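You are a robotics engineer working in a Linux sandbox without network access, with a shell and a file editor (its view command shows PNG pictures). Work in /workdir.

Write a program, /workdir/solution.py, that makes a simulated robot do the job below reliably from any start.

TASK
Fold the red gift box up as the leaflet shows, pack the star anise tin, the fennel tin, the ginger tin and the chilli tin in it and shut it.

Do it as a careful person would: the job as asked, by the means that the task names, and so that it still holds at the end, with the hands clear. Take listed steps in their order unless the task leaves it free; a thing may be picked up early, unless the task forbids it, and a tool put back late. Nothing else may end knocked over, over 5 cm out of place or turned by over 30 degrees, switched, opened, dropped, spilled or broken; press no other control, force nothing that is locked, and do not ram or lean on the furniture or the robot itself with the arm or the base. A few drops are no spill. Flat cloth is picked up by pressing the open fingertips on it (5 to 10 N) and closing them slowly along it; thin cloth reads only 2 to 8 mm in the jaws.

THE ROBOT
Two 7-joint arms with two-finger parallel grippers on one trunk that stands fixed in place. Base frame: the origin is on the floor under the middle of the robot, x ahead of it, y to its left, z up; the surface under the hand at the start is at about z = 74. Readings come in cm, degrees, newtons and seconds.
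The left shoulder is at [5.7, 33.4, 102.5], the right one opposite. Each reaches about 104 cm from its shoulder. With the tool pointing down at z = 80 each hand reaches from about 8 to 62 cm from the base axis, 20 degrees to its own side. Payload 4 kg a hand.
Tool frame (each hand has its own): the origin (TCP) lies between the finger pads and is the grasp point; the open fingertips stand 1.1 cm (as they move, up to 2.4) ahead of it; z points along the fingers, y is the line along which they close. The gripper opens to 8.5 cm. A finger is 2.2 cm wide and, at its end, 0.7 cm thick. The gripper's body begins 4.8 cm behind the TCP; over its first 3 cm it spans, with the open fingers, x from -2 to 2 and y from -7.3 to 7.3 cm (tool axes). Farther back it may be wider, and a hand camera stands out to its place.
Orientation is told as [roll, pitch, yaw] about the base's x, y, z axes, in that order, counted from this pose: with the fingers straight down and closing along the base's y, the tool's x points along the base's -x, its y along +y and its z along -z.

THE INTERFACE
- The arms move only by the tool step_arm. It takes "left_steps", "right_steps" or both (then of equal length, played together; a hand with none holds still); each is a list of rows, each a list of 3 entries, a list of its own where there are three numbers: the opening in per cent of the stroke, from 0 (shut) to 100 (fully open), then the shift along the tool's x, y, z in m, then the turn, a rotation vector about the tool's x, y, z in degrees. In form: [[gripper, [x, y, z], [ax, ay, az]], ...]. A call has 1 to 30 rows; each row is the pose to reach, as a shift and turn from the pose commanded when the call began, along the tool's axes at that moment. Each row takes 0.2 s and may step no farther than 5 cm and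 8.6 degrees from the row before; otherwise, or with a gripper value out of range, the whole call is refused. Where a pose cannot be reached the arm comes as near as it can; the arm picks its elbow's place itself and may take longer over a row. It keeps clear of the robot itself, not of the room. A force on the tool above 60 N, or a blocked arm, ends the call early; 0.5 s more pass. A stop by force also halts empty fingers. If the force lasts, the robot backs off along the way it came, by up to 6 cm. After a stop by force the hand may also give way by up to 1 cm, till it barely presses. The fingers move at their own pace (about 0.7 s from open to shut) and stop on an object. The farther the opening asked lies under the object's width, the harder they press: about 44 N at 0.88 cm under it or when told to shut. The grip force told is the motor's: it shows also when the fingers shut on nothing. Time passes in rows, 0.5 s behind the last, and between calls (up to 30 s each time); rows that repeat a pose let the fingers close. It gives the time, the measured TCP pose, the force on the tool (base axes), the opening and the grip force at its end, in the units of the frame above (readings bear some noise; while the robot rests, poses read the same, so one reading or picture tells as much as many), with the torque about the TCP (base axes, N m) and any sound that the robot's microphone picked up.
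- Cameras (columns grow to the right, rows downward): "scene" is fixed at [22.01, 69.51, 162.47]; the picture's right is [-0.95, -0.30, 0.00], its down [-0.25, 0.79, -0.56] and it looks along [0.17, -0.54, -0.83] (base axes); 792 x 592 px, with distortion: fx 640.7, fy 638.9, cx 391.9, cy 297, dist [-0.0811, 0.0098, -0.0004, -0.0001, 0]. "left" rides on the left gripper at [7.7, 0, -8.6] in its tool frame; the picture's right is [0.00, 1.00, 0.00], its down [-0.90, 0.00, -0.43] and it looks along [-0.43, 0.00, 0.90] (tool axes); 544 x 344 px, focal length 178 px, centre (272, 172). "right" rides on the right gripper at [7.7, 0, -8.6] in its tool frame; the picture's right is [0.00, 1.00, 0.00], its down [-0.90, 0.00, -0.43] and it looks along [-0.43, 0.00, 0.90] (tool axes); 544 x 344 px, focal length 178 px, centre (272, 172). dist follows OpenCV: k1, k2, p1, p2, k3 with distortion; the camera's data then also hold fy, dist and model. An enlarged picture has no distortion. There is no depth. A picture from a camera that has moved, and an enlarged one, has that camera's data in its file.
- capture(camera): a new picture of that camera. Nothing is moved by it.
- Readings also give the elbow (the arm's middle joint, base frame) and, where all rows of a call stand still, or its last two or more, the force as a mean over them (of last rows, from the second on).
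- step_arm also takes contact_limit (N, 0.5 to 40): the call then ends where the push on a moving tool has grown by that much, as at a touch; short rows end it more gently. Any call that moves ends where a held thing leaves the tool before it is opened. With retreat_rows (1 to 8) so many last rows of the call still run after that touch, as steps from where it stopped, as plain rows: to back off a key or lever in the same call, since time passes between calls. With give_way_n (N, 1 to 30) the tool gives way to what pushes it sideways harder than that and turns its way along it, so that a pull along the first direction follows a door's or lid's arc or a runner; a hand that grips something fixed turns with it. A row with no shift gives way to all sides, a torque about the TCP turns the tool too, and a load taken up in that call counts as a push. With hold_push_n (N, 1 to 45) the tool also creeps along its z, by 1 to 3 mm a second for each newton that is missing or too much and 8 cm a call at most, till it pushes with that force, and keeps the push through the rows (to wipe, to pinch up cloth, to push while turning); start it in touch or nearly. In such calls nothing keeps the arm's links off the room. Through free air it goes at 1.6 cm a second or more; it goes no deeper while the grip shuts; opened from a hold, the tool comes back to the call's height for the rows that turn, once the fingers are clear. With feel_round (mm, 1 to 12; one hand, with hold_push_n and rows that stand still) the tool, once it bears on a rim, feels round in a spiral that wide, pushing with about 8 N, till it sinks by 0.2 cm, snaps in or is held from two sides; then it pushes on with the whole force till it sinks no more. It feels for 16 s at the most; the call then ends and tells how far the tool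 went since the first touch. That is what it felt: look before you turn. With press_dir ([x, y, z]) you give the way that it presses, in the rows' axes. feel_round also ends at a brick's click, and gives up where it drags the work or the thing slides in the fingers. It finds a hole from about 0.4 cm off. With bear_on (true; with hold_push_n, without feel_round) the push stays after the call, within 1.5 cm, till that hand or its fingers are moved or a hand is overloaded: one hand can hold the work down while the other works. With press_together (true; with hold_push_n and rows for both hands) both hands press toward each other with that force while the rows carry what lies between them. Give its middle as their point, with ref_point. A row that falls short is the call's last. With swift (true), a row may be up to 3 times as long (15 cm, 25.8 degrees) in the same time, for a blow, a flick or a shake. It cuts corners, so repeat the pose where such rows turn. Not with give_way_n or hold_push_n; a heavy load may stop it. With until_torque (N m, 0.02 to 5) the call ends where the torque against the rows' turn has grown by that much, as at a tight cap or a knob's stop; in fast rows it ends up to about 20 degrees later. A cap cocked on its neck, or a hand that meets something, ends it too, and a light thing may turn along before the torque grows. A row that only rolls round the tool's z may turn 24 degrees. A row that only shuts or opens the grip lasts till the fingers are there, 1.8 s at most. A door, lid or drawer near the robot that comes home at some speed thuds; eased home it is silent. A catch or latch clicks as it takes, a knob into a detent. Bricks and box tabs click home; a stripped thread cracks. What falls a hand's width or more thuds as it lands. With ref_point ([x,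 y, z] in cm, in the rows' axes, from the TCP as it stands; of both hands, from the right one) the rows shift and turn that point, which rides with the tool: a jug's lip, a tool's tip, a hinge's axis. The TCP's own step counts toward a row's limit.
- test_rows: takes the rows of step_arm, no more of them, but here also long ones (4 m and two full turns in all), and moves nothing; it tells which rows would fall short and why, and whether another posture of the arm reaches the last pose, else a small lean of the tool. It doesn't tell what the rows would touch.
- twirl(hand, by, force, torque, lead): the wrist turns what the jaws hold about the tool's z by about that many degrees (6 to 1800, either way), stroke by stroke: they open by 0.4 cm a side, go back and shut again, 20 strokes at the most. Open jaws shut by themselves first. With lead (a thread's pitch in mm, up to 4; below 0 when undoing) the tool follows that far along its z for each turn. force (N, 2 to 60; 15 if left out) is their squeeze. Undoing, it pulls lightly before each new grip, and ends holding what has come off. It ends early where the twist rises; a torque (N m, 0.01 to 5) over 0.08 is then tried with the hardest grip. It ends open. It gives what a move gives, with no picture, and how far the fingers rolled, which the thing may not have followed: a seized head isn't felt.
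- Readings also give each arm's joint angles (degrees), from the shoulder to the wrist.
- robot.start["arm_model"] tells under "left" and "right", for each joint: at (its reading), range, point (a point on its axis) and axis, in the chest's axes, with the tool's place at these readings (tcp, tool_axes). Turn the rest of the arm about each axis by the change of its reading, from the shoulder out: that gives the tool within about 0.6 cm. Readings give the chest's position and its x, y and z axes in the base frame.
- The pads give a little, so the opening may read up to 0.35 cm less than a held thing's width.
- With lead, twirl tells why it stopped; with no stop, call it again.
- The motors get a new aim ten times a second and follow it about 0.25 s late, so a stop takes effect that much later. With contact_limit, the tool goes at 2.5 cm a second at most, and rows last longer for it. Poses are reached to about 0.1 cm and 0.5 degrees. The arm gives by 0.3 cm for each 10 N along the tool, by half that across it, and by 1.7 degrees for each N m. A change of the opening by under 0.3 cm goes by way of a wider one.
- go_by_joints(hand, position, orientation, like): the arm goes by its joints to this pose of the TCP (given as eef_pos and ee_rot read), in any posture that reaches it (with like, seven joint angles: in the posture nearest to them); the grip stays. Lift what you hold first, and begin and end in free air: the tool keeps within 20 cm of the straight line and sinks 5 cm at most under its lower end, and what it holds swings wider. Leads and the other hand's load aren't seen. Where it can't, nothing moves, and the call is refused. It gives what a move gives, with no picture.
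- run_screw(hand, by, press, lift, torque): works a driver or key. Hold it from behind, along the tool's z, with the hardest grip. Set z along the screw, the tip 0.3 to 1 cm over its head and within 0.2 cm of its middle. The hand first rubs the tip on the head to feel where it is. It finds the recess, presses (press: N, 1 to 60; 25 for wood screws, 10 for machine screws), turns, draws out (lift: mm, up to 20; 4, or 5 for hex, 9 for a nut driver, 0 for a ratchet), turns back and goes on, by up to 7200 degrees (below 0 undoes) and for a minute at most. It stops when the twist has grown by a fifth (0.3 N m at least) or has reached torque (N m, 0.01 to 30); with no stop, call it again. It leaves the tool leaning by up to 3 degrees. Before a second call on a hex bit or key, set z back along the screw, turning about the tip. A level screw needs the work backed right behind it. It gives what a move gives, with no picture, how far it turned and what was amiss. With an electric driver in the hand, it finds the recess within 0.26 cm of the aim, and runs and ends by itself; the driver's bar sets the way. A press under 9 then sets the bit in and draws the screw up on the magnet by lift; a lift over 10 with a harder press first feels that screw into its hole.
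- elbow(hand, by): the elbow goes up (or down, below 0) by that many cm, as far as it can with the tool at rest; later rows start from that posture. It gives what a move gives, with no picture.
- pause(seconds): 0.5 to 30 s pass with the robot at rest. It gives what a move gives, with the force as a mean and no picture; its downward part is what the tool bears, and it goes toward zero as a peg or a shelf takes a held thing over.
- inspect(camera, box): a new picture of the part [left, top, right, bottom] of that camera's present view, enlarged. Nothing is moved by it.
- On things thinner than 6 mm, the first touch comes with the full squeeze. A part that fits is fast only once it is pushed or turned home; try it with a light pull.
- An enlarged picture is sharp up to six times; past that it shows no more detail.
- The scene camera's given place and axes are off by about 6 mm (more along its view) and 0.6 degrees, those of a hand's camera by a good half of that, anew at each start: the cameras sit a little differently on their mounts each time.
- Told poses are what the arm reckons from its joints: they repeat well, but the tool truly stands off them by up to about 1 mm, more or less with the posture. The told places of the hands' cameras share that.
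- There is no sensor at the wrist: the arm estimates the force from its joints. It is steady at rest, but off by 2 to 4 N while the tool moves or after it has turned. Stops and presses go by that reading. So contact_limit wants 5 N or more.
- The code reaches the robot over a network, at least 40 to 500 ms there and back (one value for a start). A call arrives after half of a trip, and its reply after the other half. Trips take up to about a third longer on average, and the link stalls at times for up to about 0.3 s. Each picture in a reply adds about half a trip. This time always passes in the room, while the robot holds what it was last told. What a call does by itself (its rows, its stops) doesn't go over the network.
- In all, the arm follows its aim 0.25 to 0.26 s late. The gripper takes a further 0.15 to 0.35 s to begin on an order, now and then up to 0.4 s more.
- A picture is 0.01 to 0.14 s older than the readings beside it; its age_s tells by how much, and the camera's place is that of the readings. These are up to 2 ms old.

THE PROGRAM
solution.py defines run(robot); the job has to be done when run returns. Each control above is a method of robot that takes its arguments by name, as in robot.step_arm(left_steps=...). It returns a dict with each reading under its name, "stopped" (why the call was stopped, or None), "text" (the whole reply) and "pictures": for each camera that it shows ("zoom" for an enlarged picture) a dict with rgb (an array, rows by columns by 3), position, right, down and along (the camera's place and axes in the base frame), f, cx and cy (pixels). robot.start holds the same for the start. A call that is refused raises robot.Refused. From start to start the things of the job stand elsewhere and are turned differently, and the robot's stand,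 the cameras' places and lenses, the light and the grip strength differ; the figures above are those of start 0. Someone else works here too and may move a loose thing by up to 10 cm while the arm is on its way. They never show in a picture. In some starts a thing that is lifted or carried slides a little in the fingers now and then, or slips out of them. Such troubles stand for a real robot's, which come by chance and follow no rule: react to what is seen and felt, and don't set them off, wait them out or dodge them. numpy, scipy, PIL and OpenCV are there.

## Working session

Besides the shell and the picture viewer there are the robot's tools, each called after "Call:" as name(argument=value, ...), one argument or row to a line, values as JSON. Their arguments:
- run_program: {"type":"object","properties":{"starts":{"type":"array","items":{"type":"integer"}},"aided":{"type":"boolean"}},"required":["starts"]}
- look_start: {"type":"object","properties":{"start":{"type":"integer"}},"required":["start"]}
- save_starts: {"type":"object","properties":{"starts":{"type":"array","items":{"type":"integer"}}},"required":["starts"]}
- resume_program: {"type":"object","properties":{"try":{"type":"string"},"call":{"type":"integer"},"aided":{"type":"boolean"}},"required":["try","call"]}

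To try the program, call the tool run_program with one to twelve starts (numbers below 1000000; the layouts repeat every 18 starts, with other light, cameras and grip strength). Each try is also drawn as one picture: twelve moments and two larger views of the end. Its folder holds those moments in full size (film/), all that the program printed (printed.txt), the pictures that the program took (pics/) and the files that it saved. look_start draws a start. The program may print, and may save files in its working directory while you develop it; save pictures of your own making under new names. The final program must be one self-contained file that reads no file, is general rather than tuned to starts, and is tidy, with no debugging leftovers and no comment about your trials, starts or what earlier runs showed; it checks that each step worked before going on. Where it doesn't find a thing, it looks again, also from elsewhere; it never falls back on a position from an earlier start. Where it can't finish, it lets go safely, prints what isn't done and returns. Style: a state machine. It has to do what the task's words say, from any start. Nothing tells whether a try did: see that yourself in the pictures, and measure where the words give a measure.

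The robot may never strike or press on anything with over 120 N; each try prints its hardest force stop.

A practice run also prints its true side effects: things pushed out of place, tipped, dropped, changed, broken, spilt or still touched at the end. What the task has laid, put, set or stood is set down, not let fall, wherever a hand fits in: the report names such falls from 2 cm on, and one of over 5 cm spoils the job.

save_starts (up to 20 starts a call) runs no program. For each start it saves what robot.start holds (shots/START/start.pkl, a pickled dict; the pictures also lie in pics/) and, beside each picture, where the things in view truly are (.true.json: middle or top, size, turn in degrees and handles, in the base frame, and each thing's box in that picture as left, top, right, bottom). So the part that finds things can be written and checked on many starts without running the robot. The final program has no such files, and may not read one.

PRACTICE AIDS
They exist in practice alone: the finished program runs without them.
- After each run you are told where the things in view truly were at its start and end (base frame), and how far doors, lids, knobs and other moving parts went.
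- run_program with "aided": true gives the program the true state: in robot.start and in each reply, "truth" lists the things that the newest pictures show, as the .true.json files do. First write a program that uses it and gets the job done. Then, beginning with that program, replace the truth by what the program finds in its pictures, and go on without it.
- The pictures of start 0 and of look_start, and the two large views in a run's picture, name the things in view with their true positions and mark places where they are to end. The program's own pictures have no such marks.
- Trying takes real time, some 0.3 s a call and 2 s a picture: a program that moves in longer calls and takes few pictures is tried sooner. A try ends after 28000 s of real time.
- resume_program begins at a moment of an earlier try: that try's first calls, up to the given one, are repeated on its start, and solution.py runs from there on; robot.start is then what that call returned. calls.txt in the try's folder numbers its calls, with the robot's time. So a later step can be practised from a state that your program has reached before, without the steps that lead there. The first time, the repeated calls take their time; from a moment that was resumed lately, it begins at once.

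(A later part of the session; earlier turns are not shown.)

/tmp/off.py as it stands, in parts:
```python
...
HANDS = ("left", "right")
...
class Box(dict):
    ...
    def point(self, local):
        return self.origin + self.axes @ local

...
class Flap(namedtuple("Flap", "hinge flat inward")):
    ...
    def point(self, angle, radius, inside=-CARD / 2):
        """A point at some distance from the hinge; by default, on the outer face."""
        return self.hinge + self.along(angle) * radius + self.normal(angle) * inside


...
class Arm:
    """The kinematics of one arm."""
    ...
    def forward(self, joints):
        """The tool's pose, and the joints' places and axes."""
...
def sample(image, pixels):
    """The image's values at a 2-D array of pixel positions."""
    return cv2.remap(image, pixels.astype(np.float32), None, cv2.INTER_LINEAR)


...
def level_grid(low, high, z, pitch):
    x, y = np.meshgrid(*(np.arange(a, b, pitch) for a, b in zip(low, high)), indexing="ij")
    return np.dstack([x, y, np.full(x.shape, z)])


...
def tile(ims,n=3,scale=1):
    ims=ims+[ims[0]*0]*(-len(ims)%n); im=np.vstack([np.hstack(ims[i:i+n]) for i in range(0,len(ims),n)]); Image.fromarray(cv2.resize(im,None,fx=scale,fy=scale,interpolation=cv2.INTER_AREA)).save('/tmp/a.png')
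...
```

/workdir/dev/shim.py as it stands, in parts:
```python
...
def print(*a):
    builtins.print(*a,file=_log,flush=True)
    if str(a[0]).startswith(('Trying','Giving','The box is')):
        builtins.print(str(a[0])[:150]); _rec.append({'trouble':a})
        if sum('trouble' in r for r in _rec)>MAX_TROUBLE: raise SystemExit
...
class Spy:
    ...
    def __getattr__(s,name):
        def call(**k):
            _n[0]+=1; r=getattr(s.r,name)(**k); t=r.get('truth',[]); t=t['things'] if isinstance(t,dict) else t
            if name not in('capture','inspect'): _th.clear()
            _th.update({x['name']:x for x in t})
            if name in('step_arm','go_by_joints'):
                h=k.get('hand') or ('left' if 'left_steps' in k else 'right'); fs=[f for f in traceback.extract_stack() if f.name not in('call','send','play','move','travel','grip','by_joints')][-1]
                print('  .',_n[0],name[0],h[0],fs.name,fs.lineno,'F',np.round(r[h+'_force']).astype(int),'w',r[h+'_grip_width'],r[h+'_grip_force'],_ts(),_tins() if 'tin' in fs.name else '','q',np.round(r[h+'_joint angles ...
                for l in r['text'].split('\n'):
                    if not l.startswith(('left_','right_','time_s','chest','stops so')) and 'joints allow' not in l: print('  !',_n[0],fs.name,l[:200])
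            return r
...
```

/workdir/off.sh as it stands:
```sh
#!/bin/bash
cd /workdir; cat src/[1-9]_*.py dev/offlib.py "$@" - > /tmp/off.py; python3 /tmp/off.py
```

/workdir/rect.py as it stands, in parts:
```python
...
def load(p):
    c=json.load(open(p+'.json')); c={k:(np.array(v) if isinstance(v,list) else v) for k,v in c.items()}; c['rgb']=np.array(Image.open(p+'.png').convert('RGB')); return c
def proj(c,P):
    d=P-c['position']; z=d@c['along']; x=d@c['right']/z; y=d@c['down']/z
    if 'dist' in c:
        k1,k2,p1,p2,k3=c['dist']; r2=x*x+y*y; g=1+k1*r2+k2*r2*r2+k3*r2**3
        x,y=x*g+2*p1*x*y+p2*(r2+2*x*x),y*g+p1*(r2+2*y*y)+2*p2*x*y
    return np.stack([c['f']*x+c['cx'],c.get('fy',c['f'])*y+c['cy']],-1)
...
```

```bash
cd /workdir; grep -h END runs/059*/log.txt | grep -o "real.*" | tr '\n' ' '; echo; for s in 0 1 3 4 5 6 7 8 9 10 11 12; do echo -n "$s: "; grep ' press ' runs/059_start$s/log.txt | sed -E 's/.* F \[ *(-?[0-9]+) +(-?[0-9]+) +(-?[0-9]+)\].*/\3/' | tr '\n' ' '; grep -m1 -o 'w 0.0 [0-9.]*' runs/059_start$s/log.txt; done; for s in 0 10; do awk '/STEP FRONT/{f=1} /STEP SLIDE/{exit} f' runs/059_start$s/log.txt | grep -v "settle_at\|approach [0-9]* share" | cut -c1-190; done
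```

```text
real 1673 cpu 51 real 1451 cpu 38 real 1739 cpu 45 real 1559 cpu 40 real 1402 cpu 42 real 1539 cpu 42 real 1795 cpu 51 real 1556 cpu 43 real 1381 cpu 38 real 1824 cpu 50 real 1611 cpu 45 real 1579 cpu 37 
0: 41 40 31 30 25 24 24 25 35 34 24 30 24 30 36 36 24 w 0.0 35.6
1: 21 24 30 25 24 24 26 35 23 23 25 28 34 34 24 w 0.0 19.2
3: 24 24 31 30 25 26 25 26 35 24 31 24 31 37 36 23 w 0.0 31.4
4: 39 28 29 25 24 25 25 36 35 34 23 27 25 30 36 36 23 w 0.0 35.5
5: 40 26 28 25 24 23 24 34 25 29 23 29 36 35 24 w 0.0 16.1
6: 40 32 29 24 25 24 26 33 24 26 24 31 34 34 25 w 0.0 16.7
7: 40 33 30 26 24 24 24 33 24 30 27 31 34 35 w 0.0 17.8
8: 29 30 29 29 25 24 25 26 35 24 29 26 30 34 34 24 w 0.0 11.6
9: 40 32 30 25 24 26 24 35 24 28 25 30 36 36 26 w 0.0 16.7
10: 31 39   ! 48 press the right forearm leant on something, up to 56 N   ! 48 press hardest press of base, trunk or arm so far: 55 N   ! 49 meet_edge hardest press of base, trunk or arm so far: 57 N   ! 50 let_go hardest press of base, trunk or arm so far: 85 N   ! 51 let_go hardest press of base, trunk or arm so far: 85 N   ! 52 settle_at hardest press of base, trunk or arm so far: 85 N   ! 53 settle_at hardest press of base, trunk or arm so far: 85 N   ! 54 settle_at hardest press of base, trunk or arm so far: 85 N   ! 55 settle_at hardest press of base, trunk or arm so far: 85 N   ! 58 approach hardest press of base, trunk or arm so far: 85 N   ! 59 approach hardest press of base, trunk or arm so far: 85 N   ! 60 approach hardest press of base, trunk or arm so far: 85 N   ! 63 hold hardest press of base, trunk or arm so far: 85 N 31   ! 64 press hardest press of base, trunk or arm so far: 85 N   ! 65 meet_edge hardest press of base, trunk or arm so far: 85 N   ! 66 meet_edge hardest press of base, trunk or arm so far: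 85 N   ! 67 meet_edge hardest press of base, trunk or arm so far: 85 N   ! 68 meet_edge hardest press of base, trunk or arm so far: 85 N   ! 69 meet_edge hardest press of base, trunk or arm so far: 85 N   ! 70 raise_front_wall hardest press of base, trunk or arm so far: 85 N   ! 71 raise_front_wall hardest press of base, trunk or arm so far: 85 N   ! 73 raise_front_wall hardest press of base, trunk or arm so far: 85 N   ! 74 raise_front_wall hardest press of base, trunk or arm so far: 85 N   ! 75 settle_at hardest press of base, trunk or arm so far: 85 N   ! 76 settle_at hardest press of base, trunk or arm so far: 85 N   ! 77 settle_at hardest press of base, trunk or arm so far: 85 N   ! 78 settle_at hardest press of base, trunk or arm so far: 85 N   ! 81 approach hardest press of base, trunk or arm so far: 85 N   ! 82 approach hardest press of base, trunk or arm so far: 85 N   ! 85 slide hardest press of base, trunk or arm so far: 85 N   ! 86 pinch hardest press of base, trunk or arm so far: 85 N   ! 87 slide hardest press of base, trunk or arm so far: 85 N   ! 88 slide hardest press of base, trunk or arm so far: 85 N   ! 89 slide hardest press of base, trunk or arm so far: 85 N   ! 90 slide hardest press of base, trunk or arm so far: 85 N   ! 91 settle_at hardest press of base, trunk or arm so far: 85 N   ! 92 settle_at hardest press of base, trunk or arm so far: 85 N   ! 93 settle_at hardest press of base, trunk or arm so far: 85 N   ! 96 approach hardest press of base, trunk or arm so far: 85 N   ! 97 approach hardest press of base, trunk or arm so far: 85 N   ! 98 approach hardest press of base, trunk or arm so far: 85 N   ! 101 hold hardest press of base, trunk or arm so far: 85 N 31   ! 102 press hardest press of base, trunk or arm so far: 85 N   ! 103 meet_edge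 hardest press of base, trunk or arm so far: 85 N   ! 104 meet_edge hardest press of base, trunk or arm so far: 85 N   ! 105 lift_back_ear hardest press of base, trunk or arm so far: 85 N   ! 106 lift_back_ear hardest press of base, trunk or arm so far: 85 N   ! 107 lift_back_ear hardest press of base, trunk or arm so far: 85 N   ! 108 settle_at hardest press of base, trunk or arm so far: 85 N   ! 109 settle_at hardest press of base, trunk or arm so far: 85 N   ! 110 settle_at hardest press of base, trunk or arm so far: 85 N   ! 113 approach hardest press of base, trunk or arm so far: 85 N   ! 114 approach hardest press of base, trunk or arm so far: 85 N   ! 117 hold hardest press of base, trunk or arm so far: 85 N 31   ! 118 press hardest press of base, trunk or arm so far: 85 N   ! 119 raise_back_wall hardest press of base, trunk or arm so far: 85 N   ! 120 pinch hardest press of base, trunk or arm so far: 85 N   ! 121 raise_back_wall hardest press of base, trunk or arm so far: 85 N   ! 122 raise_back_wall hardest press of base, trunk or arm so far: 85 N   ! 123 raise_back_wall hardest press of base, trunk or arm so far: 85 N   ! 124 raise_back_wall hardest press of base, trunk or arm so far: 85 N   ! 125 raise_back_wall hardest press of base, trunk or arm so far: 85 N   ! 126 settle_at hardest press of base, trunk or arm so far: 85 N   ! 127 settle_at hardest press of base, trunk or arm so far: 85 N   ! 128 settle_at hardest press of base, trunk or arm so far: 85 N   ! 131 approach hardest press of base, trunk or arm so far: 85 N   ! 132 approach hardest press of base, trunk or arm so far: 85 N   ! 135 slide hardest press of base, trunk or arm so far: 85 N   ! 136 pinch hardest press of base, trunk or arm so far: 85 N   ! 137 slide hardest press of base, trunk or arm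 so far: 85 N   ! 138 slide hardest press of base, trunk or arm so far: 85 N   ! 139 slide hardest press of base, trunk or arm so far: 85 N   ! 140 settle_at hardest press of base, trunk or arm so far: 85 N   ! 141 settle_at hardest press of base, trunk or arm so far: 85 N   ! 144 approach hardest press of base, trunk or arm so far: 85 N   ! 145 approach hardest press of base, trunk or arm so far: 85 N   ! 146 approach hardest press of base, trunk or arm so far: 85 N   ! 149 hold hardest press of base, trunk or arm so far: 85 N 24   ! 150 press hardest press of base, trunk or arm so far: 85 N   ! 151 fold_ear hardest press of base, trunk or arm so far: 85 N   ! 152 fold_ear hardest press of base, trunk or arm so far: 85 N   ! 153 fold_ear hardest press of base, trunk or arm so far: 85 N   ! 154 fold_ear hardest press of base, trunk or arm so far: 85 N   ! 155 settle_at hardest press of base, trunk or arm so far: 85 N   ! 156 settle_at hardest press of base, trunk or arm so far: 85 N   ! 157 settle_at hardest press of base, trunk or arm so far: 85 N   ! 160 approach hardest press of base, trunk or arm so far: 85 N   ! 161 approach hardest press of base, trunk or arm so far: 85 N   ! 162 approach hardest press of base, trunk or arm so far: 85 N   ! 165 hold hardest press of base, trunk or arm so far: 85 N 24   ! 166 press hardest press of base, trunk or arm so far: 85 N   ! 167 fold_ear hardest press of base, trunk or arm so far: 85 N   ! 168 fold_ear hardest press of base, trunk or arm so far: 85 N   ! 169 fold_ear hardest press of base, trunk or arm so far: 85 N   ! 170 fold_ear hardest press of base, trunk or arm so far: 85 N   ! 171 settle_at hardest press of base, trunk or arm so far: 85 N   ! 172 settle_at hardest press of base, trunk or arm so far: 85 N   ! 173 settle_at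 hardest press of base, trunk or arm so far: 85 N   ! 176 approach hardest press of base, trunk or arm so far: 85 N   ! 177 approach hardest press of base, trunk or arm so far: 85 N   ! 180 hold hardest press of base, trunk or arm so far: 85 N 26   ! 181 press hardest press of base, trunk or arm so far: 85 N   ! 182 fold_ear hardest press of base, trunk or arm so far: 85 N   ! 183 fold_ear hardest press of base, trunk or arm so far: 85 N   ! 184 fold_ear hardest press of base, trunk or arm so far: 85 N   ! 185 fold_ear hardest press of base, trunk or arm so far: 85 N   ! 186 settle_at hardest press of base, trunk or arm so far: 85 N   ! 187 settle_at hardest press of base, trunk or arm so far: 85 N   ! 188 settle_at hardest press of base, trunk or arm so far: 85 N   ! 191 approach hardest press of base, trunk or arm so far: 85 N   ! 192 approach hardest press of base, trunk or arm so far: 85 N   ! 195 hold hardest press of base, trunk or arm so far: 85 N 26   ! 196 press hardest press of base, trunk or arm so far: 85 N   ! 197 fold_ear hardest press of base, trunk or arm so far: 85 N   ! 198 fold_ear hardest press of base, trunk or arm so far: 85 N   ! 199 fold_ear hardest press of base, trunk or arm so far: 85 N   ! 200 fold_ear hardest press of base, trunk or arm so far: 85 N   ! 201 settle_at hardest press of base, trunk or arm so far: 85 N   ! 202 settle_at hardest press of base, trunk or arm so far: 85 N   ! 205 approach hardest press of base, trunk or arm so far: 85 N   ! 206 approach hardest press of base, trunk or arm so far: 85 N   ! 207 approach hardest press of base, trunk or arm so far: 85 N   ! 210 hold hardest press of base, trunk or arm so far: 85 N 35   ! 211 press hardest press of base, trunk or arm so far: 85 N   ! 212 meet_edge hardest press of base, trunk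 or arm so far: 85 N   ! 213 meet_edge hardest press of base, trunk or arm so far: 85 N   ! 214 fold_side_wall hardest press of base, trunk or arm so far: 85 N   ! 215 fold_side_wall hardest press of base, trunk or arm so far: 85 N   ! 216 raise_outer_wall hardest press of base, trunk or arm so far: 85 N   ! 217 raise_outer_wall hardest press of base, trunk or arm so far: 85 N   ! 218 fold_side_wall hardest press of base, trunk or arm so far: 85 N   ! 219 fold_side_wall hardest press of base, trunk or arm so far: 85 N   ! 220 fold_side_wall hardest press of base, trunk or arm so far: 85 N   ! 221 fold_side_wall hardest press of base, trunk or arm so far: 85 N   ! 222 pinch hardest press of base, trunk or arm so far: 85 N   ! 223 fold_side_wall hardest press of base, trunk or arm so far: 85 N   ! 224 roll_inner_wall hardest press of base, trunk or arm so far: 85 N   ! 225 roll_inner_wall hardest press of base, trunk or arm so far: 85 N   ! 226 roll_inner_wall hardest press of base, trunk or arm so far: 85 N   ! 227 roll_inner_wall hardest press of base, trunk or arm so far: 85 N   ! 228 roll_inner_wall hardest press of base, trunk or arm so far: 85 N   ! 229 roll_inner_wall hardest press of base, trunk or arm so far: 85 N   ! 230 roll_inner_wall hardest press of base, trunk or arm so far: 85 N   ! 231 roll_inner_wall hardest press of base, trunk or arm so far: 85 N   ! 232 roll_inner_wall hardest press of base, trunk or arm so far: 85 N   ! 233 roll_inner_wall hardest press of base, trunk or arm so far: 85 N   ! 234 roll_inner_wall hardest press of base, trunk or arm so far: 85 N   ! 235 roll_inner_wall hardest press of base, trunk or arm so far: 85 N   ! 236 roll_inner_wall hardest press of base, trunk or arm so far: 85 N   ! 237 roll_inner_wall hardest press of base, trunk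 or arm so far: 85 N   ! 238 roll_inner_wall hardest press of base, trunk or arm so far: 85 N   ! 239 roll_inner_wall hardest press of base, trunk or arm so far: 85 N   ! 240 roll_inner_wall hardest press of base, trunk or arm so far: 85 N   ! 241 roll_inner_wall hardest press of base, trunk or arm so far: 85 N   ! 242 roll_inner_wall hardest press of base, trunk or arm so far: 85 N 24   ! 243 press hardest press of base, trunk or arm so far: 85 N   ! 244 roll_inner_wall hardest press of base, trunk or arm so far: 85 N   ! 245 fold_side_wall hardest press of base, trunk or arm so far: 85 N   ! 246 fold_side_wall hardest press of base, trunk or arm so far: 85 N   ! 247 settle_at hardest press of base, trunk or arm so far: 85 N   ! 248 settle_at hardest press of base, trunk or arm so far: 85 N   ! 249 settle_at hardest press of base, trunk or arm so far: 85 N   ! 250 settle_at hardest press of base, trunk or arm so far: 85 N   ! 253 approach hardest press of base, trunk or arm so far: 85 N   ! 254 approach hardest press of base, trunk or arm so far: 85 N   ! 257 hold hardest press of base, trunk or arm so far: 85 N 29   ! 258 press hardest press of base, trunk or arm so far: 85 N   ! 259 meet_edge hardest press of base, trunk or arm so far: 85 N   ! 260 meet_edge hardest press of base, trunk or arm so far: 85 N   ! 261 fold_side_wall hardest press of base, trunk or arm so far: 85 N   ! 262 fold_side_wall hardest press of base, trunk or arm so far: 85 N   ! 263 raise_outer_wall hardest press of base, trunk or arm so far: 85 N   ! 264 raise_outer_wall hardest press of base, trunk or arm so far: 85 N   ! 265 roll_inner_wall hardest press of base, trunk or arm so far: 85 N   ! 266 roll_inner_wall hardest press of base, trunk or arm so far: 85 N   ! 267 roll_inner_wall hardest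 press of base, trunk or arm so far: 85 N   ! 268 roll_inner_wall hardest press of base, trunk or arm so far: 85 N   ! 269 roll_inner_wall hardest press of base, trunk or arm so far: 85 N   ! 270 roll_inner_wall hardest press of base, trunk or arm so far: 85 N   ! 271 roll_inner_wall hardest press of base, trunk or arm so far: 85 N   ! 272 roll_inner_wall hardest press of base, trunk or arm so far: 85 N   ! 273 roll_inner_wall hardest press of base, trunk or arm so far: 85 N   ! 274 roll_inner_wall hardest press of base, trunk or arm so far: 85 N   ! 275 roll_inner_wall hardest press of base, trunk or arm so far: 85 N   ! 276 roll_inner_wall hardest press of base, trunk or arm so far: 85 N   ! 277 roll_inner_wall hardest press of base, trunk or arm so far: 85 N   ! 278 roll_inner_wall hardest press of base, trunk or arm so far: 85 N   ! 279 roll_inner_wall hardest press of base, trunk or arm so far: 85 N 26   ! 280 press hardest press of base, trunk or arm so far: 85 N   ! 281 roll_inner_wall hardest press of base, trunk or arm so far: 85 N   ! 282 fold_side_wall hardest press of base, trunk or arm so far: 85 N   ! 283 settle_at hardest press of base, trunk or arm so far: 85 N   ! 284 settle_at hardest press of base, trunk or arm so far: 85 N   ! 285 settle_at hardest press of base, trunk or arm so far: 85 N   ! 288 approach hardest press of base, trunk or arm so far: 85 N   ! 289 approach hardest press of base, trunk or arm so far: 85 N   ! 292 slide hardest press of base, trunk or arm so far: 85 N   ! 293 pinch hardest press of base, trunk or arm so far: 85 N   ! 294 slide hardest press of base, trunk or arm so far: 85 N   ! 295 slide hardest press of base, trunk or arm so far: 85 N   ! 296 slide hardest press of base, trunk or arm so far: 85 N   ! 297 settle_at hardest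 press of base, trunk or arm so far: 85 N   ! 298 settle_at hardest press of base, trunk or arm so far: 85 N   ! 301 approach hardest press of base, trunk or arm so far: 85 N   ! 302 approach hardest press of base, trunk or arm so far: 85 N   ! 303 approach hardest press of base, trunk or arm so far: 85 N   ! 306 hold hardest press of base, trunk or arm so far: 85 N 31   ! 307 press hardest press of base, trunk or arm so far: 85 N   ! 308 fold_wing hardest press of base, trunk or arm so far: 85 N   ! 309 fold_wing hardest press of base, trunk or arm so far: 85 N   ! 310 fold_wing hardest press of base, trunk or arm so far: 85 N   ! 311 fold_wing hardest press of base, trunk or arm so far: 85 N   ! 312 settle_at hardest press of base, trunk or arm so far: 85 N   ! 313 settle_at hardest press of base, trunk or arm so far: 85 N   ! 314 settle_at hardest press of base, trunk or arm so far: 85 N   ! 317 approach hardest press of base, trunk or arm so far: 85 N   ! 318 approach hardest press of base, trunk or arm so far: 85 N   ! 321 hold hardest press of base, trunk or arm so far: 85 N 35   ! 322 press hardest press of base, trunk or arm so far: 85 N   ! 323 fold_wing hardest press of base, trunk or arm so far: 85 N   ! 324 fold_wing hardest press of base, trunk or arm so far: 85 N   ! 325 fold_wing hardest press of base, trunk or arm so far: 85 N   ! 326 fold_wing hardest press of base, trunk or arm so far: 85 N   ! 327 settle_at hardest press of base, trunk or arm so far: 85 N   ! 328 settle_at hardest press of base, trunk or arm so far: 85 N   ! 331 approach hardest press of base, trunk or arm so far: 85 N   ! 332 approach hardest press of base, trunk or arm so far: 85 N   ! 333 approach hardest press of base, trunk or arm so far: 85 N   ! 336 hold hardest press of base, trunk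 or arm so far: 85 N 36   ! 337 press hardest press of base, trunk or arm so far: 85 N   ! 338 crease_tuck hardest press of base, trunk or arm so far: 85 N   ! 339 pinch hardest press of base, trunk or arm so far: 85 N   ! 340 crease_tuck hardest press of base, trunk or arm so far: 85 N   ! 341 crease_tuck hardest press of base, trunk or arm so far: 85 N   ! 342 crease_tuck hardest press of base, trunk or arm so far: 85 N   ! 343 crease_tuck hardest press of base, trunk or arm so far: 85 N   ! 344 crease_tuck hardest press of base, trunk or arm so far: 85 N   ! 345 settle_at hardest press of base, trunk or arm so far: 85 N   ! 346 settle_at hardest press of base, trunk or arm so far: 85 N   ! 347 settle_at hardest press of base, trunk or arm so far: 85 N   ! 350 settle_at hardest press of base, trunk or arm so far: 85 N   ! 351 settle_at hardest press of base, trunk or arm so far: 85 N   ! 352 settle_at hardest press of base, trunk or arm so far: 85 N   ! 354 pack_tin hardest press of base, trunk or arm so far: 85 N   ! 355 pack_tin hardest press of base, trunk or arm so far: 85 N   ! 357 pack_tin hardest press of base, trunk or arm so far: 85 N   ! 358 pack_tin hardest press of base, trunk or arm so far: 85 N   ! 359 pack_tin hardest press of base, trunk or arm so far: 85 N   ! 360 touch hardest press of base, trunk or arm so far: 85 N   ! 361 pack_tin hardest press of base, trunk or arm so far: 85 N   ! 362 pack_tin hardest press of base, trunk or arm so far: 85 N   ! 363 settle_at hardest press of base, trunk or arm so far: 85 N   ! 364 settle_at hardest press of base, trunk or arm so far: 85 N   ! 365 settle_at hardest press of base, trunk or arm so far: 85 N   ! 368 settle_at hardest press of base, trunk or arm so far: 85 N   ! 369 settle_at hardest press of base, trunk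 or arm so far: 85 N   ! 370 settle_at hardest press of base, trunk or arm so far: 85 N   ! 372 pack_tin hardest press of base, trunk or arm so far: 85 N   ! 373 pack_tin hardest press of base, trunk or arm so far: 85 N   ! 375 pack_tin hardest press of base, trunk or arm so far: 85 N   ! 376 pack_tin hardest press of base, trunk or arm so far: 85 N   ! 377 pack_tin hardest press of base, trunk or arm so far: 85 N   ! 378 touch hardest press of base, trunk or arm so far: 85 N   ! 379 pack_tin hardest press of base, trunk or arm so far: 85 N   ! 380 pack_tin hardest press of base, trunk or arm so far: 85 N   ! 381 settle_at hardest press of base, trunk or arm so far: 85 N   ! 382 settle_at hardest press of base, trunk or arm so far: 85 N   ! 383 settle_at hardest press of base, trunk or arm so far: 85 N   ! 386 settle_at hardest press of base, trunk or arm so far: 85 N   ! 387 settle_at hardest press of base, trunk or arm so far: 85 N   ! 388 settle_at hardest press of base, trunk or arm so far: 85 N   ! 390 pack_tin hardest press of base, trunk or arm so far: 85 N   ! 391 pack_tin hardest press of base, trunk or arm so far: 85 N   ! 393 pack_tin hardest press of base, trunk or arm so far: 85 N   ! 394 pack_tin hardest press of base, trunk or arm so far: 85 N   ! 395 pack_tin hardest press of base, trunk or arm so far: 85 N   ! 396 touch hardest press of base, trunk or arm so far: 85 N   ! 397 pack_tin hardest press of base, trunk or arm so far: 85 N   ! 398 pack_tin hardest press of base, trunk or arm so far: 85 N   ! 399 settle_at hardest press of base, trunk or arm so far: 85 N   ! 400 settle_at hardest press of base, trunk or arm so far: 85 N   ! 401 settle_at hardest press of base, trunk or arm so far: 85 N   ! 404 settle_at hardest press of base, trunk or arm so far: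 85 N   ! 405 settle_at hardest press of base, trunk or arm so far: 85 N   ! 406 settle_at hardest press of base, trunk or arm so far: 85 N   ! 408 pack_tin hardest press of base, trunk or arm so far: 85 N   ! 409 pack_tin hardest press of base, trunk or arm so far: 85 N   ! 411 pack_tin hardest press of base, trunk or arm so far: 85 N   ! 412 pack_tin hardest press of base, trunk or arm so far: 85 N   ! 413 pack_tin hardest press of base, trunk or arm so far: 85 N   ! 414 touch hardest press of base, trunk or arm so far: 85 N   ! 415 pack_tin hardest press of base, trunk or arm so far: 85 N   ! 416 pack_tin hardest press of base, trunk or arm so far: 85 N   ! 417 settle_at hardest press of base, trunk or arm so far: 85 N   ! 418 settle_at hardest press of base, trunk or arm so far: 85 N   ! 419 settle_at hardest press of base, trunk or arm so far: 85 N   ! 422 approach hardest press of base, trunk or arm so far: 85 N   ! 423 approach hardest press of base, trunk or arm so far: 85 N   ! 424 approach hardest press of base, trunk or arm so far: 85 N   ! 427 hold hardest press of base, trunk or arm so far: 85 N 24   ! 428 press hardest press of base, trunk or arm so far: 85 N   ! 429 shut_lid hardest press of base, trunk or arm so far: 85 N   ! 430 shut_lid hardest press of base, trunk or arm so far: 85 N   ! 431 shut_lid hardest press of base, trunk or arm so far: 85 N   ! 432 shut_lid hardest press of base, trunk or arm so far: 85 N   ! 433 shut_lid hardest press of base, trunk or arm so far: 85 N   ! 434 shut_lid hardest press of base, trunk or arm so far: 85 N   ! 435 shut_lid hardest press of base, trunk or arm so far: 85 N   ! 436 settle_at hardest press of base, trunk or arm so far: 85 N   ! 437 settle_at hardest press of base, trunk or arm so far: 85 N   ! 438 settle_at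 hardest press of base, trunk or arm so far: 85 N w 0.0 30.4
< truncated lines 13-39 >
...71, -7, 54, 99]
  . 51 s r meet_edge 989 F [-8  1  2] w 0.0 33.5 x=38.9 y=24.0 yaw=-104.5  q [75, 56, 7, 71, -8, 54, 100]
  . 52 s r meet_edge 989 F [-12   3   2] w 0.0 33.9 x=38.9 y=24.0 yaw=-104.5  q [75, 56, 8, 71, -9, 54, 101]
  . 53 s r meet_edge 989 F [-15   2   3] w 0.0 33.8 x=38.9 y=24.0 yaw=-104.5  q [74, 56, 7, 71, -9, 54, 101]
  . 54 s r meet_edge 989 F [-16   3   3] w 0.0 33.7 x=38.9 y=24.0 yaw=-104.5  q [74, 56, 7, 71, -9, 54, 101]
  . 55 s r raise_front_wall 1014 F [-20   0   6] w 0.0 33.9 F=37 x=39.0 y=23.9 yaw=-103.9  q [73, 53, 7, 69, -8, 58, 102]
  . 56 s r raise_front_wall 1015 F [-6 -6 23] w 0.0 33.6 F=160 lfe=-74 rfe=-74 x=39.0 y=23.9 yaw=-103.9  q [82, 57, 20, 72, 5, 51, 92]
  . 58 s r raise_front_wall 1017 F [0 0 0] w 0.0 24.4 F=96 lfe=-44 rfe=-44 x=39.1 y=23.9 yaw=-103.9  q [75, 48, 10, 65, -5, 67, 100]
  . 59 s l raise_front_wall 1018 F [-1  1  3] w 0.0 35.5 F=96 lfe=-44 rfe=-44 x=39.0 y=23.9 yaw=-103.9  q [-44, 51, -45, 108, -10, 49, 28]
  finish 63 share 0.88 miss 132/69198 err [-0.08  0.1  -0.07]  |  
  finish 63 share 0.88 miss 132/69374 err [-0.08  0.1  -0.06]  |  
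STEP FRONT_WALL call 22 t 66.1
  . 23 s r approach 912 F [ 0  2 -1] w 0.0 30.8 x=43.7 y=15.6 yaw=18.1  q [88, 51, 27, 101, 75, 16, -38]
  . 24 s l approach 912 F [ 3  2 -4] w 0.0 30.4 x=43.7 y=15.6 yaw=18.1  q [9, 32, -28, 77, 10, 75, -12]
  . 25 s l approach 912 F [ 3  2 -3] w 0.0 30.5 x=43.7 y=15.6 yaw=18.1  q [15, 50, -33, 83, 31, 56, 16]
  . 28 s r hold 920 F [0 1 0] w 0.0 31.0 x=43.7 y=15.6 yaw=18.1  q [92, 58, 34, 101, 81, 10, -50]
  . 29 s r press 422 F [-8 -6 31] w 0.0 30.5 x=43.7 y=15.6 yaw=18.1  q [96, 62, 40, 102, 92, 5, -66]
  . 30 s l meet_edge 982 F [ 3  1 -4] w 0.0 30.4 x=43.8 y=15.6 yaw=18.1  q [16, 54, -31, 84, 32, 51, 15]
  . 31 s l meet_edge 983 F [ 5 -5 -1] w 0.0 28.4 x=43.8 y=15.7 yaw=18.1  q [15, 54, -30, 86, 33, 49, 15]
  . 32 s l meet_edge 989 F [ 3  0 -4] w 0.0 30.5 x=43.9 y=15.9 yaw=18.1  q [15, 53, -31, 87, 33, 48, 15]
  ! 32 meet_edge stopped in row 4 (right hand): the force on the tool passed its limit at 60 N (the readings are from after the stop); the commanded pose is now the measured one
Trying to raise the front wall: stopped in row 4 (right hand): the force on the tool passed its limit at 60 N (the readings are from after the stop); the commanded pose is now the measured o
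  . 33 s l let_go 938 F [ 2  3 -4] w 0.0 30.1 x=43.8 y=16.0 yaw=18.1  q [13, 46, -34, 83, 28, 59, 19]
  . 34 s r let_go 938 F [ 0  2 -2] w 0.0 0.0 x=43.8 y=16.0 yaw=18.1  q [94, 47, 27, 108, 81, 20, -47]
  finish 41 share 0.72 miss 181/152359 err [ 0.12 -0.01 -0.14]  |  
  finish 41 share 0.73 miss 181/152340 err [ 0.13 -0.01 -0.14]  |  
STEP FRONT_WALL call 41 t 121.4
  . 42 s r approach 912 F [ 0  0 -1] w 0.0 0.1 x=43.8 y=16.0 yaw=18.1  q [94, 54, 37, 100, 55, 10, -21]
  . 43 s l approach 912 F [ 2  2 -5] w 0.0 30.7 x=43.8 y=16.0 yaw=18.1  q [3, 34, -38, 78, 15, 75, -16]
  . 44 s l approach 912 F [ 3  1 -4] w 0.0 30.2 x=43.8 y=16.0 yaw=18.1  q [11, 52, -40, 83, 37, 58, 12]
  . 47 s r hold 920 F [ 0  1 -1] w 0.0 0.0 x=43.8 y=16.0 yaw=18.1  q [95, 60, 39, 100, 72, 7, -43]
  . 48 s r press 422 F [-10   5  39] w 0.04 0.3 x=44.6 y=16.0 yaw=18.1  q [97, 64, 44, 100, 82, 3, -58]
  ! 48 press the right forearm leant on something, up to 56 N
  ! 48 press hardest press of base, trunk or arm so far: 55 N
  . 49 s l meet_edge 982 F [ 4  1 -3] w 0.0 30.3 x=44.7 y=16.0 yaw=17.5  q [11, 52, -40, 83, 37, 58, 12]
  ! 49 meet_edge the right forearm leant on something, up to 57 N
  ! 49 meet_edge hardest press of base, trunk or arm so far: 57 N
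  ! 49 meet_edge stopped in row 1 (right hand): the arm was blocked (forearm on the robot's body); the commanded pose is now the measured one
Trying to raise the front wall: stopped in row 1 (right hand): the arm was blocked (forearm on the robot's body); the commanded pose is now the measured one
  . 50 s l let_go 938 F [ 3  0 -5] w 0.0 30.2 x=44.9 y=15.5 yaw=17.5  q [11, 52, -40, 83, 37, 58, 12]
  ! 50 let_go the right forearm leant on something, up to 86 N
  ! 50 let_go hardest press of base, trunk or arm so far: 85 N
  ! 50 let_go stopped in row 1 (right hand): the arm was blocked (forearm on the robot's body); the commanded pose is now the measured one
The left hand could not draw back: stopped in row 1 (right hand): the arm was blocked (forearm on the robot's body); the commanded pose is now the measured one
  . 51 s r let_go 938 F [ 1  1 -4] w 0.0 0.0 x=44.9 y=15.5 yaw=17.5  q [94, 56, 36, 102, 78, 10, -48]
  ! 51 let_go the right forearm leant on something, up to 30 N
  ! 51 let_go hardest press of base, trunk or arm so far: 85 N
  ! 51 let_go stopped in row 5 (right hand): the arm was blocked (arm near the robot's body); the commanded pose is now the measured one
The right hand could not draw back: stopped in row 5 (right hand): the arm was blocked (arm near the robot's body); the commanded pose is now the measured one
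  finish 57 share 0.77 miss 143/148683 err [ 0.09 -0.   -0.05]  |  
  finish 57 share 0.77 miss 143/148655 err [ 0.09 -0.   -0.05]  |  
STEP FRONT_WALL call 57 t 169.4
  . 58 s r approach 912 F [-1  0 -1] w 0.0 0.0 x=44.9 y=15.5 yaw=17.5  q [94, 55, 39, 100, 47, 8, -14]
  ! 58 approach hardest press of base, trunk or arm so far: 85 N
  . 59 s l approach 912 F [ 3  2 -5] w 0.0 30.6 x=44.9 y=15.5 yaw=17.5  q [6, 35, -34, 75, 14, 77, -14]
  ! 59 approach hardest press of base, trunk or arm so far: 85 N
  . 60 s l approach 912 F [ 3  1 -4] w 0.0 30.3 x=44.9 y=15.5 yaw=17.5  q [13, 53, -38, 80, 35, 59, 15]
  ! 60 approach hardest press of base, trunk or arm so far: 85 N
  . 63 s r hold 920 F [ 1  1 -1] w 0.0 0.0 x=44.9 y=15.5 yaw=17.5  q [96, 62, 43, 100, 45, 3, -17]
  ! 63 hold hardest press of base, trunk or arm so far: 85 N
  . 64 s r press 422 F [-7 -8 31] w 0.0 0.0 x=45.0 y=15.6 yaw=17.5  q [97, 64, 45, 100, 44, 1, -19]
  ! 64 press hardest press of base, trunk or arm so far: 85 N
  . 65 s l meet_edge 982 F [ 4  2 -2] w 0.0 29.8 x=45.0 y=15.6 yaw=17.5  q [14, 56, -36, 82, 37, 54, 13]
  ! 65 meet_edge the right forearm leant on something, up to 10 N
  ! 65 meet_edge hardest press of base, trunk or arm so far: 85 N
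  . 66 s l meet_edge 983 F [ 4 -3 -2] w 0.0 27.4 x=45.0 y=15.6 yaw=17.5  q [13, 56, -35, 84, 37, 52, 13]
  ! 66 meet_edge the right forearm leant on something, up to 6 N
  ! 66 meet_edge hardest press of base, trunk or arm so far: 85 N
  . 67 s l meet_edge 989 F [ 8 -9 -4] w 0.0 27.8 x=45.0 y=15.7 yaw=17.5  q [12, 56, -35, 85, 37, 51, 13]
  ! 67 meet_edge the right forearm leant on something, up to 6 N
  ! 67 meet_edge hardest press of base, trunk or arm so far: 85 N
  . 68 s l meet_edge 989 F [  9 -11  -3] w 0.0 28.1 x=45.0 y=15.9 yaw=17.5  q [12, 56, -35, 85, 38, 50, 13]
  ! 68 meet_edge the right forearm leant on something, up to 4 N
  ! 68 meet_edge hardest press of base, trunk or arm so far: 85 N
  . 69 s l meet_edge 989 F [ 10 -14  -4] w 0.0 27.9 x=45.0 y=16.0 yaw=17.5  q [12, 55, -35, 86, 38, 50, 13]
  ! 69 meet_edge the right forearm leant on something, up to 5 N
  ! 69 meet_edge hardest press of base, trunk or arm so far: 85 N
  . 70 s l raise_front_wall 1014 F [ 10 -11   0] w 0.0 28.3 F=42 x=45.0 y=16.0 yaw=17.5  q [10, 51, -37, 87, 35, 53, 15]
  ! 70 raise_front_wall the right forearm leant on something, up to 6 N
  ! 70 raise_front_wall hardest press of base, trunk or arm so far: 85 N
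  . 71 s l raise_front_wall 1015 F [-1 -2 22] w 0.0 27.4 F=160 lfe=-74 rfe=-74 x=45.0 y=16.0 yaw=17.5  q [16, 56, -30, 83, 39, 70, 13]
  ! 71 raise_front_wall the right forearm leant on something, up to 18 N
  ! 71 raise_front_wall hardest press of base, trunk or arm so far: 85 N
  . 73 s l raise_front_wall 1017 F [ 4  2 -4] w 0.0 31.2 F=96 lfe=-44 rfe=-44 x=45.1 y=16.0 yaw=17.5  q [9, 46, -40, 81, 32, 66, 18]
  ! 73 raise_front_wall the right forearm leant on something, up to 34 N
  ! 73 raise_front_wall hardest press of base, trunk or arm so far: 85 N
  . 74 s r raise_front_wall 1018 F [ 1  0 -1] w 0.0 0.1 F=96 lfe=-44 rfe=-44 x=45.0 y=15.9 yaw=17.4  q [89, 50, 33, 99, 52, 14, -14]
  ! 74 raise_front_wall hardest press of base, trunk or arm so far: 85 N
  finish 80 share 0.81 miss 139/142756 err [ 0.08 -0.02 -0.05]  |  
  finish 80 share 0.81 miss 139/142485 err [ 0.07 -0.03 -0.08]  |  
```

```bash
cd /workdir
sed -i "s/'stops so'))/'stops so','hardest press'))/" dev/shim.py; sed -i '/hardest press/d' runs/059*/log.txt; grep -h '^  !' runs/059*/log.txt | sed -E 's/[0-9.]+/#/g' | cut -c1-130 | sort | uniq -c | sort -rn | head -20
./off.sh <<'E'
from rect import proj
st=pickle.load(open('shots/10/start.pkl','rb')); A=Arm(st,'right')
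for q in ([97,64,44,100,82,3,-58],[96,62,40,102,92,5,-66]): print(A.forward(np.array(q))[1][[1,3,4,5]].round(0).tolist())
print(A.low,A.high)
c=load('shots/10/pics/000_scene'); im=(255*(c['rgb']/255)**.6).astype(np.uint8)
for x,y in((0,0),(5.7,0),(10,0)):
    p=proj(c,np.array([(x,y,z) for z in range(74,150,5)],float)).round().astype(int)
    for a in p: cv2.circle(im,tuple(map(int,a)),1,(0,255,0) if x==0 else (255,255,0),-1)
tile([im[:,300:]],1)
E
```

```text
     22   ! # roll_inner_wall heard: click, click
     11   ! # touch stopped in row # (right hand): the force on the tool changed by as much as was asked; the commanded pose now lies on t
      6   ! # meet_edge the right forearm leant on something, up to # N
      5   ! # roll_inner_wall stopped in row # (left hand): the held thing left the tool; the commanded pose is now the measured one
      4   ! # meet_edge stopped in row # (right hand): the force on the tool passed its limit at # N (the readings are from after the stop
      3   ! # raise_front_wall the right forearm leant on something, up to # N
      2   ! # meet_edge right hand out of reach, approached as far as the arm can: row # (row #: the arm would meet the robot's body; shor
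      2   ! # let_go the right forearm leant on something, up to # N
      2   ! # fold_wing stopped in row # (right hand): the held thing left the tool; the commanded pose is now the measured one
      1   ! # raise_front_wall stopped in row # (left hand): the force on the tool passed its limit at # N (the readings are from after th
      1   ! # press the right forearm leant on something, up to # N
      1   ! # meet_edge stopped in row # (right hand): the arm was blocked (forearm on the robot's body); the commanded pose is now the me
      1   ! # let_go stopped in row # (right hand): the arm was blocked (forearm on the robot's body); the commanded pose is now the measu
      1   ! # let_go stopped in row # (right hand): the arm was blocked (arm near the robot's body); the commanded pose is now the measure
      1   ! # let_go heard: click, click
[[7.0, -33.0, 102.0], [2.0, 5.0, 121.0], [15.0, 10.0, 105.0], [22.0, 12.0, 98.0]]
[[7.0, -33.0, 102.0], [3.0, 4.0, 122.0], [15.0, 9.0, 106.0], [21.0, 12.0, 98.0]]
[-175. -126. -175.    2. -175. -117. -175.] [175. 126. 175. 145. 175. 117. 175.]
```

View /tmp/a.png

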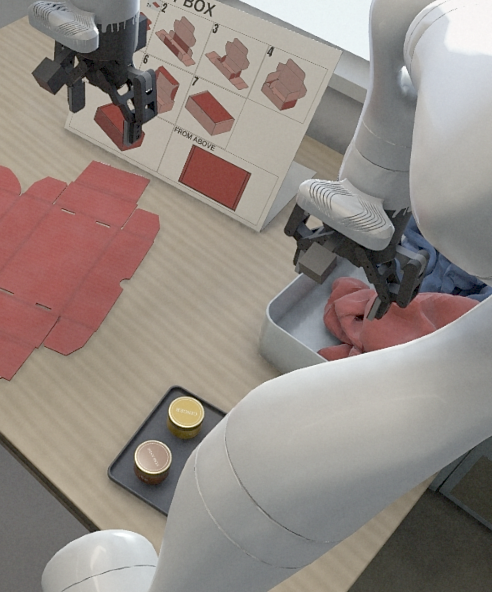

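```bash
cd /workdir; ./off.sh <<'E'
from rect import proj
out=[]
for n in range(36):
  for cam in('scene','left','right'):
    c=load(f'shots/{n}/pics/000_{cam}'); P=np.array([(0,12,74.),(0,12,90.),(-8,5,74)]); p=proj(c,P); h,w=c['rgb'].shape[:2]
    m=min(p.min(),(np.array([w,h])-p).min())
    if m>0 and ((P-c['position'])@c['along']).min()>0: out.append((m,n,cam))
print(sorted(out)[::-1][:6])
ims=[]
for m,n,cam in [o for o in sorted(out)[::-1] if o[2]=='scene'][:2]:
    c=load(f'shots/{n}/pics/000_{cam}'); g=level_grid((-25,-45),(25,45),74,.2); im=sample((255*(c['rgb']/255)**.5).astype(np.uint8),proj(c,g)); im[25::50,::4]=255; im[::4,25::50]=255; ims.append(im)
if ims: tile(ims,2)
else: Image.open(sorted(glob.glob('runs/059_start10/film/*'))[2]).convert('RGB').point(lambda v:255*(v/255)**.6).save('/tmp/a.png')
E
```

```text
[(np.float64(214.9296914775636), 21, 'scene'), (np.float64(199.12910172878546), 3, 'scene'), (np.float64(184.1415167434629), 9, 'scene'), (np.float64(172.62527360197402), 2, 'scene'), (np.float64(140.30029752802977), 29, 'scene'), (np.float64(134.9662128786784), 31, 'scene')]
```

View /tmp/a.png

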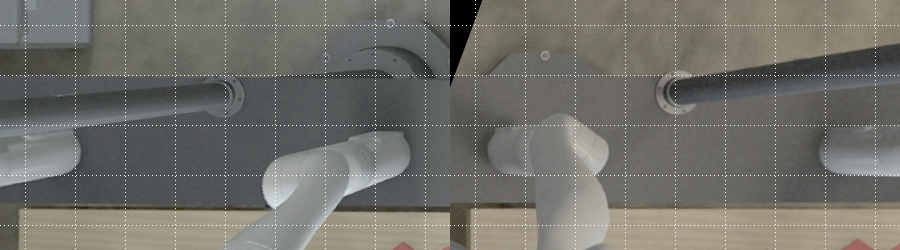

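```bash
cd /workdir; cat > dev/clear.py <<'E'
def clear(prefix,thr=(22,3)):
    st=pickle.load(open('/workdir/shots/10/start.pkl','rb')); A={h[0]:Arm(st,h) for h in HANDS}; W={}
    for d in sorted(glob.glob(f'/workdir/runs/{prefix}*')):
        C={}; step=''
        for l in open(d+'/log.txt'):
            if l.startswith('STEP'): step=' '.join(w for w in l.split(' call')[0].split()[1:] if not w.isdigit())
            if l.startswith('  .'):
                w=l.split(); p=A[w[3]].forward(np.array(eval(l[l.rindex('q [')+2:])))[1]; C[w[3]]=c=np.linspace(p[:-1],p[1:],7).reshape(-1,3)
                vals=[np.linalg.norm(c[:,:2]-(-6.4,0),axis=1).min(), cdist(C['l'],C['r']).min()-10 if len(C)==2 else 99]
                for k,v,t in zip(('post','arms'),vals,thr):
                    if v<t: e=W.setdefault((k,step),{}); s=d.split('start')[-1]; e[s]=min(e.get(s,99),round(v))
    for k,v in sorted(W.items()): print(k,v)
E
./off.sh dev/clear.py <<'E'
clear('059',(24,6))
E
cat > lg.py <<'E'
#!/usr/bin/env python3
"lg.py run 'STEP regex' [line regex] [max lines]: compact log lines of matching steps"
import sys,re
run,step=sys.argv[1:3]; pat=sys.argv[3] if len(sys.argv)>3 else ''; mx=int(sys.argv[4]) if len(sys.argv)>4 else 60; on=False; n=0
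for l in open(f'/workdir/runs/{run}/log.txt'):
    if l.startswith('STEP'): on=bool(re.search(step,l))
    if on and (re.search(pat,l) or l.startswith(('STEP','Trying'))) and 'settle_at' not in l:
        l=re.sub(r' q \[.*','',l.rstrip()); l=re.sub(r' +',' ',l); l=re.sub(r'(\w{5})\w+ \d+ F',r'\1',l); print(l[:150]); n+=1
        if n>=mx: break
E
chmod +x lg.py; ./lg.py 059_start12 'SIDE_WALL right' '  [.!]' 42 | sed 's/ x=.*//; s/lfe=[0-9]* lbe=[0-9]* //'; ./lg.py 059_start1 'SIDE_WALL right' 'roll_' | sed 's/ x=.*//; s/lfe=[0-9]* lbe=[0-9]* //'
```

```text
('arms', 'FRONT_WALL') {'6': 5}
('arms', 'TUCK') {'0': 5, '1': 4, '10': 4, '11': 3, '3': 3, '4': 3, '5': 4, '6': 4, '7': 3, '8': 4, '9': 4}
('post', 'EAR right back') {'0': 20, '1': 20, '10': 20, '11': 20, '12': 20, '3': 20, '4': 20, '5': 20, '6': 20, '7': 20, '8': 20, '9': 20}
('post', 'EAR right front') {'0': 20, '1': 21, '11': 19, '12': 20, '4': 20, '5': 21, '6': 23, '9': 19}
('post', 'FRONT_WALL') {'0': 18, '10': 9, '12': 11, '3': 12, '4': 20, '5': 23, '6': 14, '7': 18, '8': 11, '9': 16}
('post', 'SLIDE') {'0': 22, '1': 22, '10': 21, '11': 22, '12': 24, '3': 21, '4': 21, '5': 21, '6': 20, '7': 21, '8': 19, '9': 21}
('post', 'TUCK') {'0': 22, '1': 22, '10': 22, '11': 21, '3': 21, '4': 21, '5': 22, '6': 20, '7': 23, '8': 23, '9': 22}
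STEP SIDE_WALL right call 189 t 523.0
 . 190 s l appro [-3 -2 2] w 0.0 32.8 F=89 B=63 lfe=84 lbe=85
 . 191 s l appro [-4 -5 0] w 0.0 32.5 F=89 B=63 rfe=82
 . 192 s r appro [ 1 -3 0] w 0.0 29.4 F=89 B=63 lfe=84 lbe=85
 . 195 s l hold 920 F [-2 -3 1] w 0.0 32.7 F=89 B=63 lfe=84 lbe=85
 . 196 s l press 422 F [-8 -1 33] w 0.0 30.8 F=89 B=63 rfe=82
 . 197 s r meet_ [ 2 -3 0] w 0.0 29.1 F=89 B=63 rfe=82
 . 198 s r meet_ [ 0 -14 7] w 0.0 30.5 F=89 B=63 rfe=82
 . 199 s r fold_ [ 0 -13 8] w 0.0 31.1 F=89 B=63 rfe=82 rt=10 ri=39
 . 200 s r fold_ [ 1 -3 0] w 0.0 29.5 F=89 B=63 rfe=82 ri=16
 . 201 s r raise [ 1 -5 -2] w 0.0 30.4 F=87 B=63 rfe=85 rbe=85 ro=54 rt=6 ri=23
 . 202 s r raise [ 2 -6 3] w 0.0 30.7 F=87 B=63 rfe=96 rbe=95 ro=91 rt=28 ri=36
 . 203 s l fold_ [-5 -2 0] w 0.0 33.1 F=87 rfe=90 rbe=94 ro=90 rt=28 ri=36
 . 204 s l fold_ [-2 -2 0] w 0.0 33.1 rfe=90 rbe=95 ro=90 rt=30 ri=34
 . 205 s l fold_ [-1 0 3] w 2.99 0.0 F=87 lbe=85 rfe=90 rbe=95 ro=90 rt=30 ri=34
 . 206 s l fold_ [-1 1 2] w 2.99 0.1 rfe=90 rbe=95 ro=90 rt=30 ri=34
 . 207 s l pinch 926 F [-1 2 4] w 0.32 35.7 rfe=90 rbe=95 ro=90 rt=31 ri=34
 . 208 s l fold_ [-2 -2 1] w 0.29 35.5 rfe=90 rbe=90 ro=90 rt=32 ri=33
 . 209 s r roll_ [ 1 -1 1] w 0.0 29.6 rfe=90 rbe=90 ro=90 rt=25 ri=26
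 . 210 s r roll_ [ 0 -2 6] w 0.0 30.9 rfe=90 rbe=90 ro=90 rt=63 ri=33
 . 211 s r roll_ [ 0 -1 1] w 5.65 0.1 rfe=90 rbe=90 ro=90 rt=58 ri=29
 . 212 s r roll_ [0 0 2] w 5.65 0.5 rfe=90 rbe=90 ro=90 rt=63 ri=31
 . 213 s r roll_ [1 1 2] w 4.43 0.8 rfe=90 rbe=90 ro=89 rt=98 ri=34
 . 214 s r roll_ [0 2 4] w 2.81 1.1 rfe=90 rbe=90 ro=89 rt=98 ri=62
 . 215 s r roll_ [ 0 -6 6] w 1.04 40.5 rfe=90 rbe=90 ro=90 rt=70 ri=110
 . 216 s r roll_ [ 3 5 10] w 1.04 40.5 rfe=90 rbe=90 ro=90 rt=67 ri=113
 . 217 s r roll_ [ 0 -1 9] w 0.97 41.3 rfe=90 rbe=90 ro=90 rt=72 ri=109
 . 218 s r roll_ [4 7 8] w 1.04 40.2 rfe=90 rbe=90 ro=90 rt=70 ri=110
 . 219 s r roll_ [ 1 0 11] w 0.97 41.0 rfe=90 rbe=90 ro=90 rt=74 ri=107
 . 220 s r roll_ [5 7 7] w 1.04 41.2 rfe=90 rbe=90 ro=90 rt=72 ri=108
 . 221 s r roll_ [ 0 -2 10] w 0.97 40.6 rfe=90 rbe=90 ro=90 rt=76 ri=105
 . 222 s r roll_ [5 5 6] w 1.04 40.6 rfe=90 rbe=90 ro=90 rt=73 ri=107
 . 223 s r roll_ [ 0 -2 9] w 0.97 40.9 rfe=90 rbe=90 ro=90 rt=77 ri=103
 . 224 s r roll_ [4 5 7] w 1.04 41.1 rfe=90 rbe=90 ro=90 rt=74 ri=106
 . 225 s r roll_ [2 0 9] w 0.97 41.0 rfe=90 rbe=90 ro=90 rt=78 ri=102
 . 226 s r roll_ [4 7 8] w 1.04 40.2 rfe=90 rbe=90 ro=90 rt=76 ri=105
 . 227 s r roll_ [1 0 9] w 0.97 40.7 rfe=90 rbe=90 ro=90 rt=79 ri=101
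Trying to fold and lock the right side wall: the tabs did not click
 . 228 s l let_g [-1 -1 1] w 1.48 0.0 rfe=90 rbe=90 ro=90 rt=79 ri=101
 . 229 s l let_g [-3 -2 1] w 1.48 0.0 F=87 B=90 lbe=81 rfe=90 rbe=90 ro=90 rt=80 ri=101
 ! 229 let_go heard: click, click
 . 230 s r let_g [ 0 -1 0] w 2.2 0.1 B=90 rfe=90 rbe=90 ro=90 rt=80 ri=100
STEP SIDE_WALL right call 169 t 480.6
 . 189 s r roll_ [0 0 2] w 0.0 17.3 rfe=90 rbe=90 ro=90 rt=26 ri=24
 . 190 s r roll_ [ 1 -1 5] w 0.0 14.5 rfe=90 rbe=90 ro=90 rt=66 ri=30
 . 191 s r roll_ [ 2 -1 1] w 5.64 0.1 rfe=90 rbe=90 ro=90 rt=60 ri=26
 . 192 s r roll_ [0 0 2] w 5.64 0.6 rfe=90 rbe=90 ro=89 rt=65 ri=28
 . 193 s r roll_ [1 2 1] w 4.4 1.3 rfe=89 rbe=90 ro=88 rt=98 ri=34
 . 194 s r roll_ [ 2 2 -1] w 2.84 0.9 rfe=89 rbe=90 ro=89 rt=98 ri=62
 . 195 s r roll_ [ 0 -5 4] w 1.0 23.6 rfe=90 rbe=90 ro=90 rt=69 ri=111
 . 196 s r roll_ [2 4 4] w 1.12 23.8 rfe=90 rbe=90 ro=90 rt=69 ri=111
 . 197 s r roll_ [ 0 -2 7] w 1.0 23.4 rfe=90 rbe=90 ro=90 rt=77 ri=104
 . 198 s r roll_ [2 4 5] w 1.12 22.9 rfe=90 rbe=90 ro=90 rt=76 ri=104
 . 199 s r roll_ [ 1 -1 7] w 0.96 23.7 rfe=90 rbe=90 ro=90 rt=81 ri=100
 ! 199 roll_inner_wall heard: click, click
 . 200 s r roll_ [ 0 0 -1] w 4.24 0.0 rfe=90 rbe=90 ro=90 rt=81 ri=98
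 . 201 s r roll_ [ 0 0 -1] w 4.24 0.0 rfe=90 ro=90 rt=81 ri=98
 . 202 s r roll_ [0 0 0] w 0.0 19.3 rfe=90 ro=90 rt=81 ri=98
 . 203 s r roll_ [1 0 0] w 0.0 19.5 rfe=90 rbe=90 ro=90 rt=81 ri=98
 . 205 s r roll_ [0 0 0] w 0.0 19.1 rfe=90 ro=90 rt=91 ri=89
```

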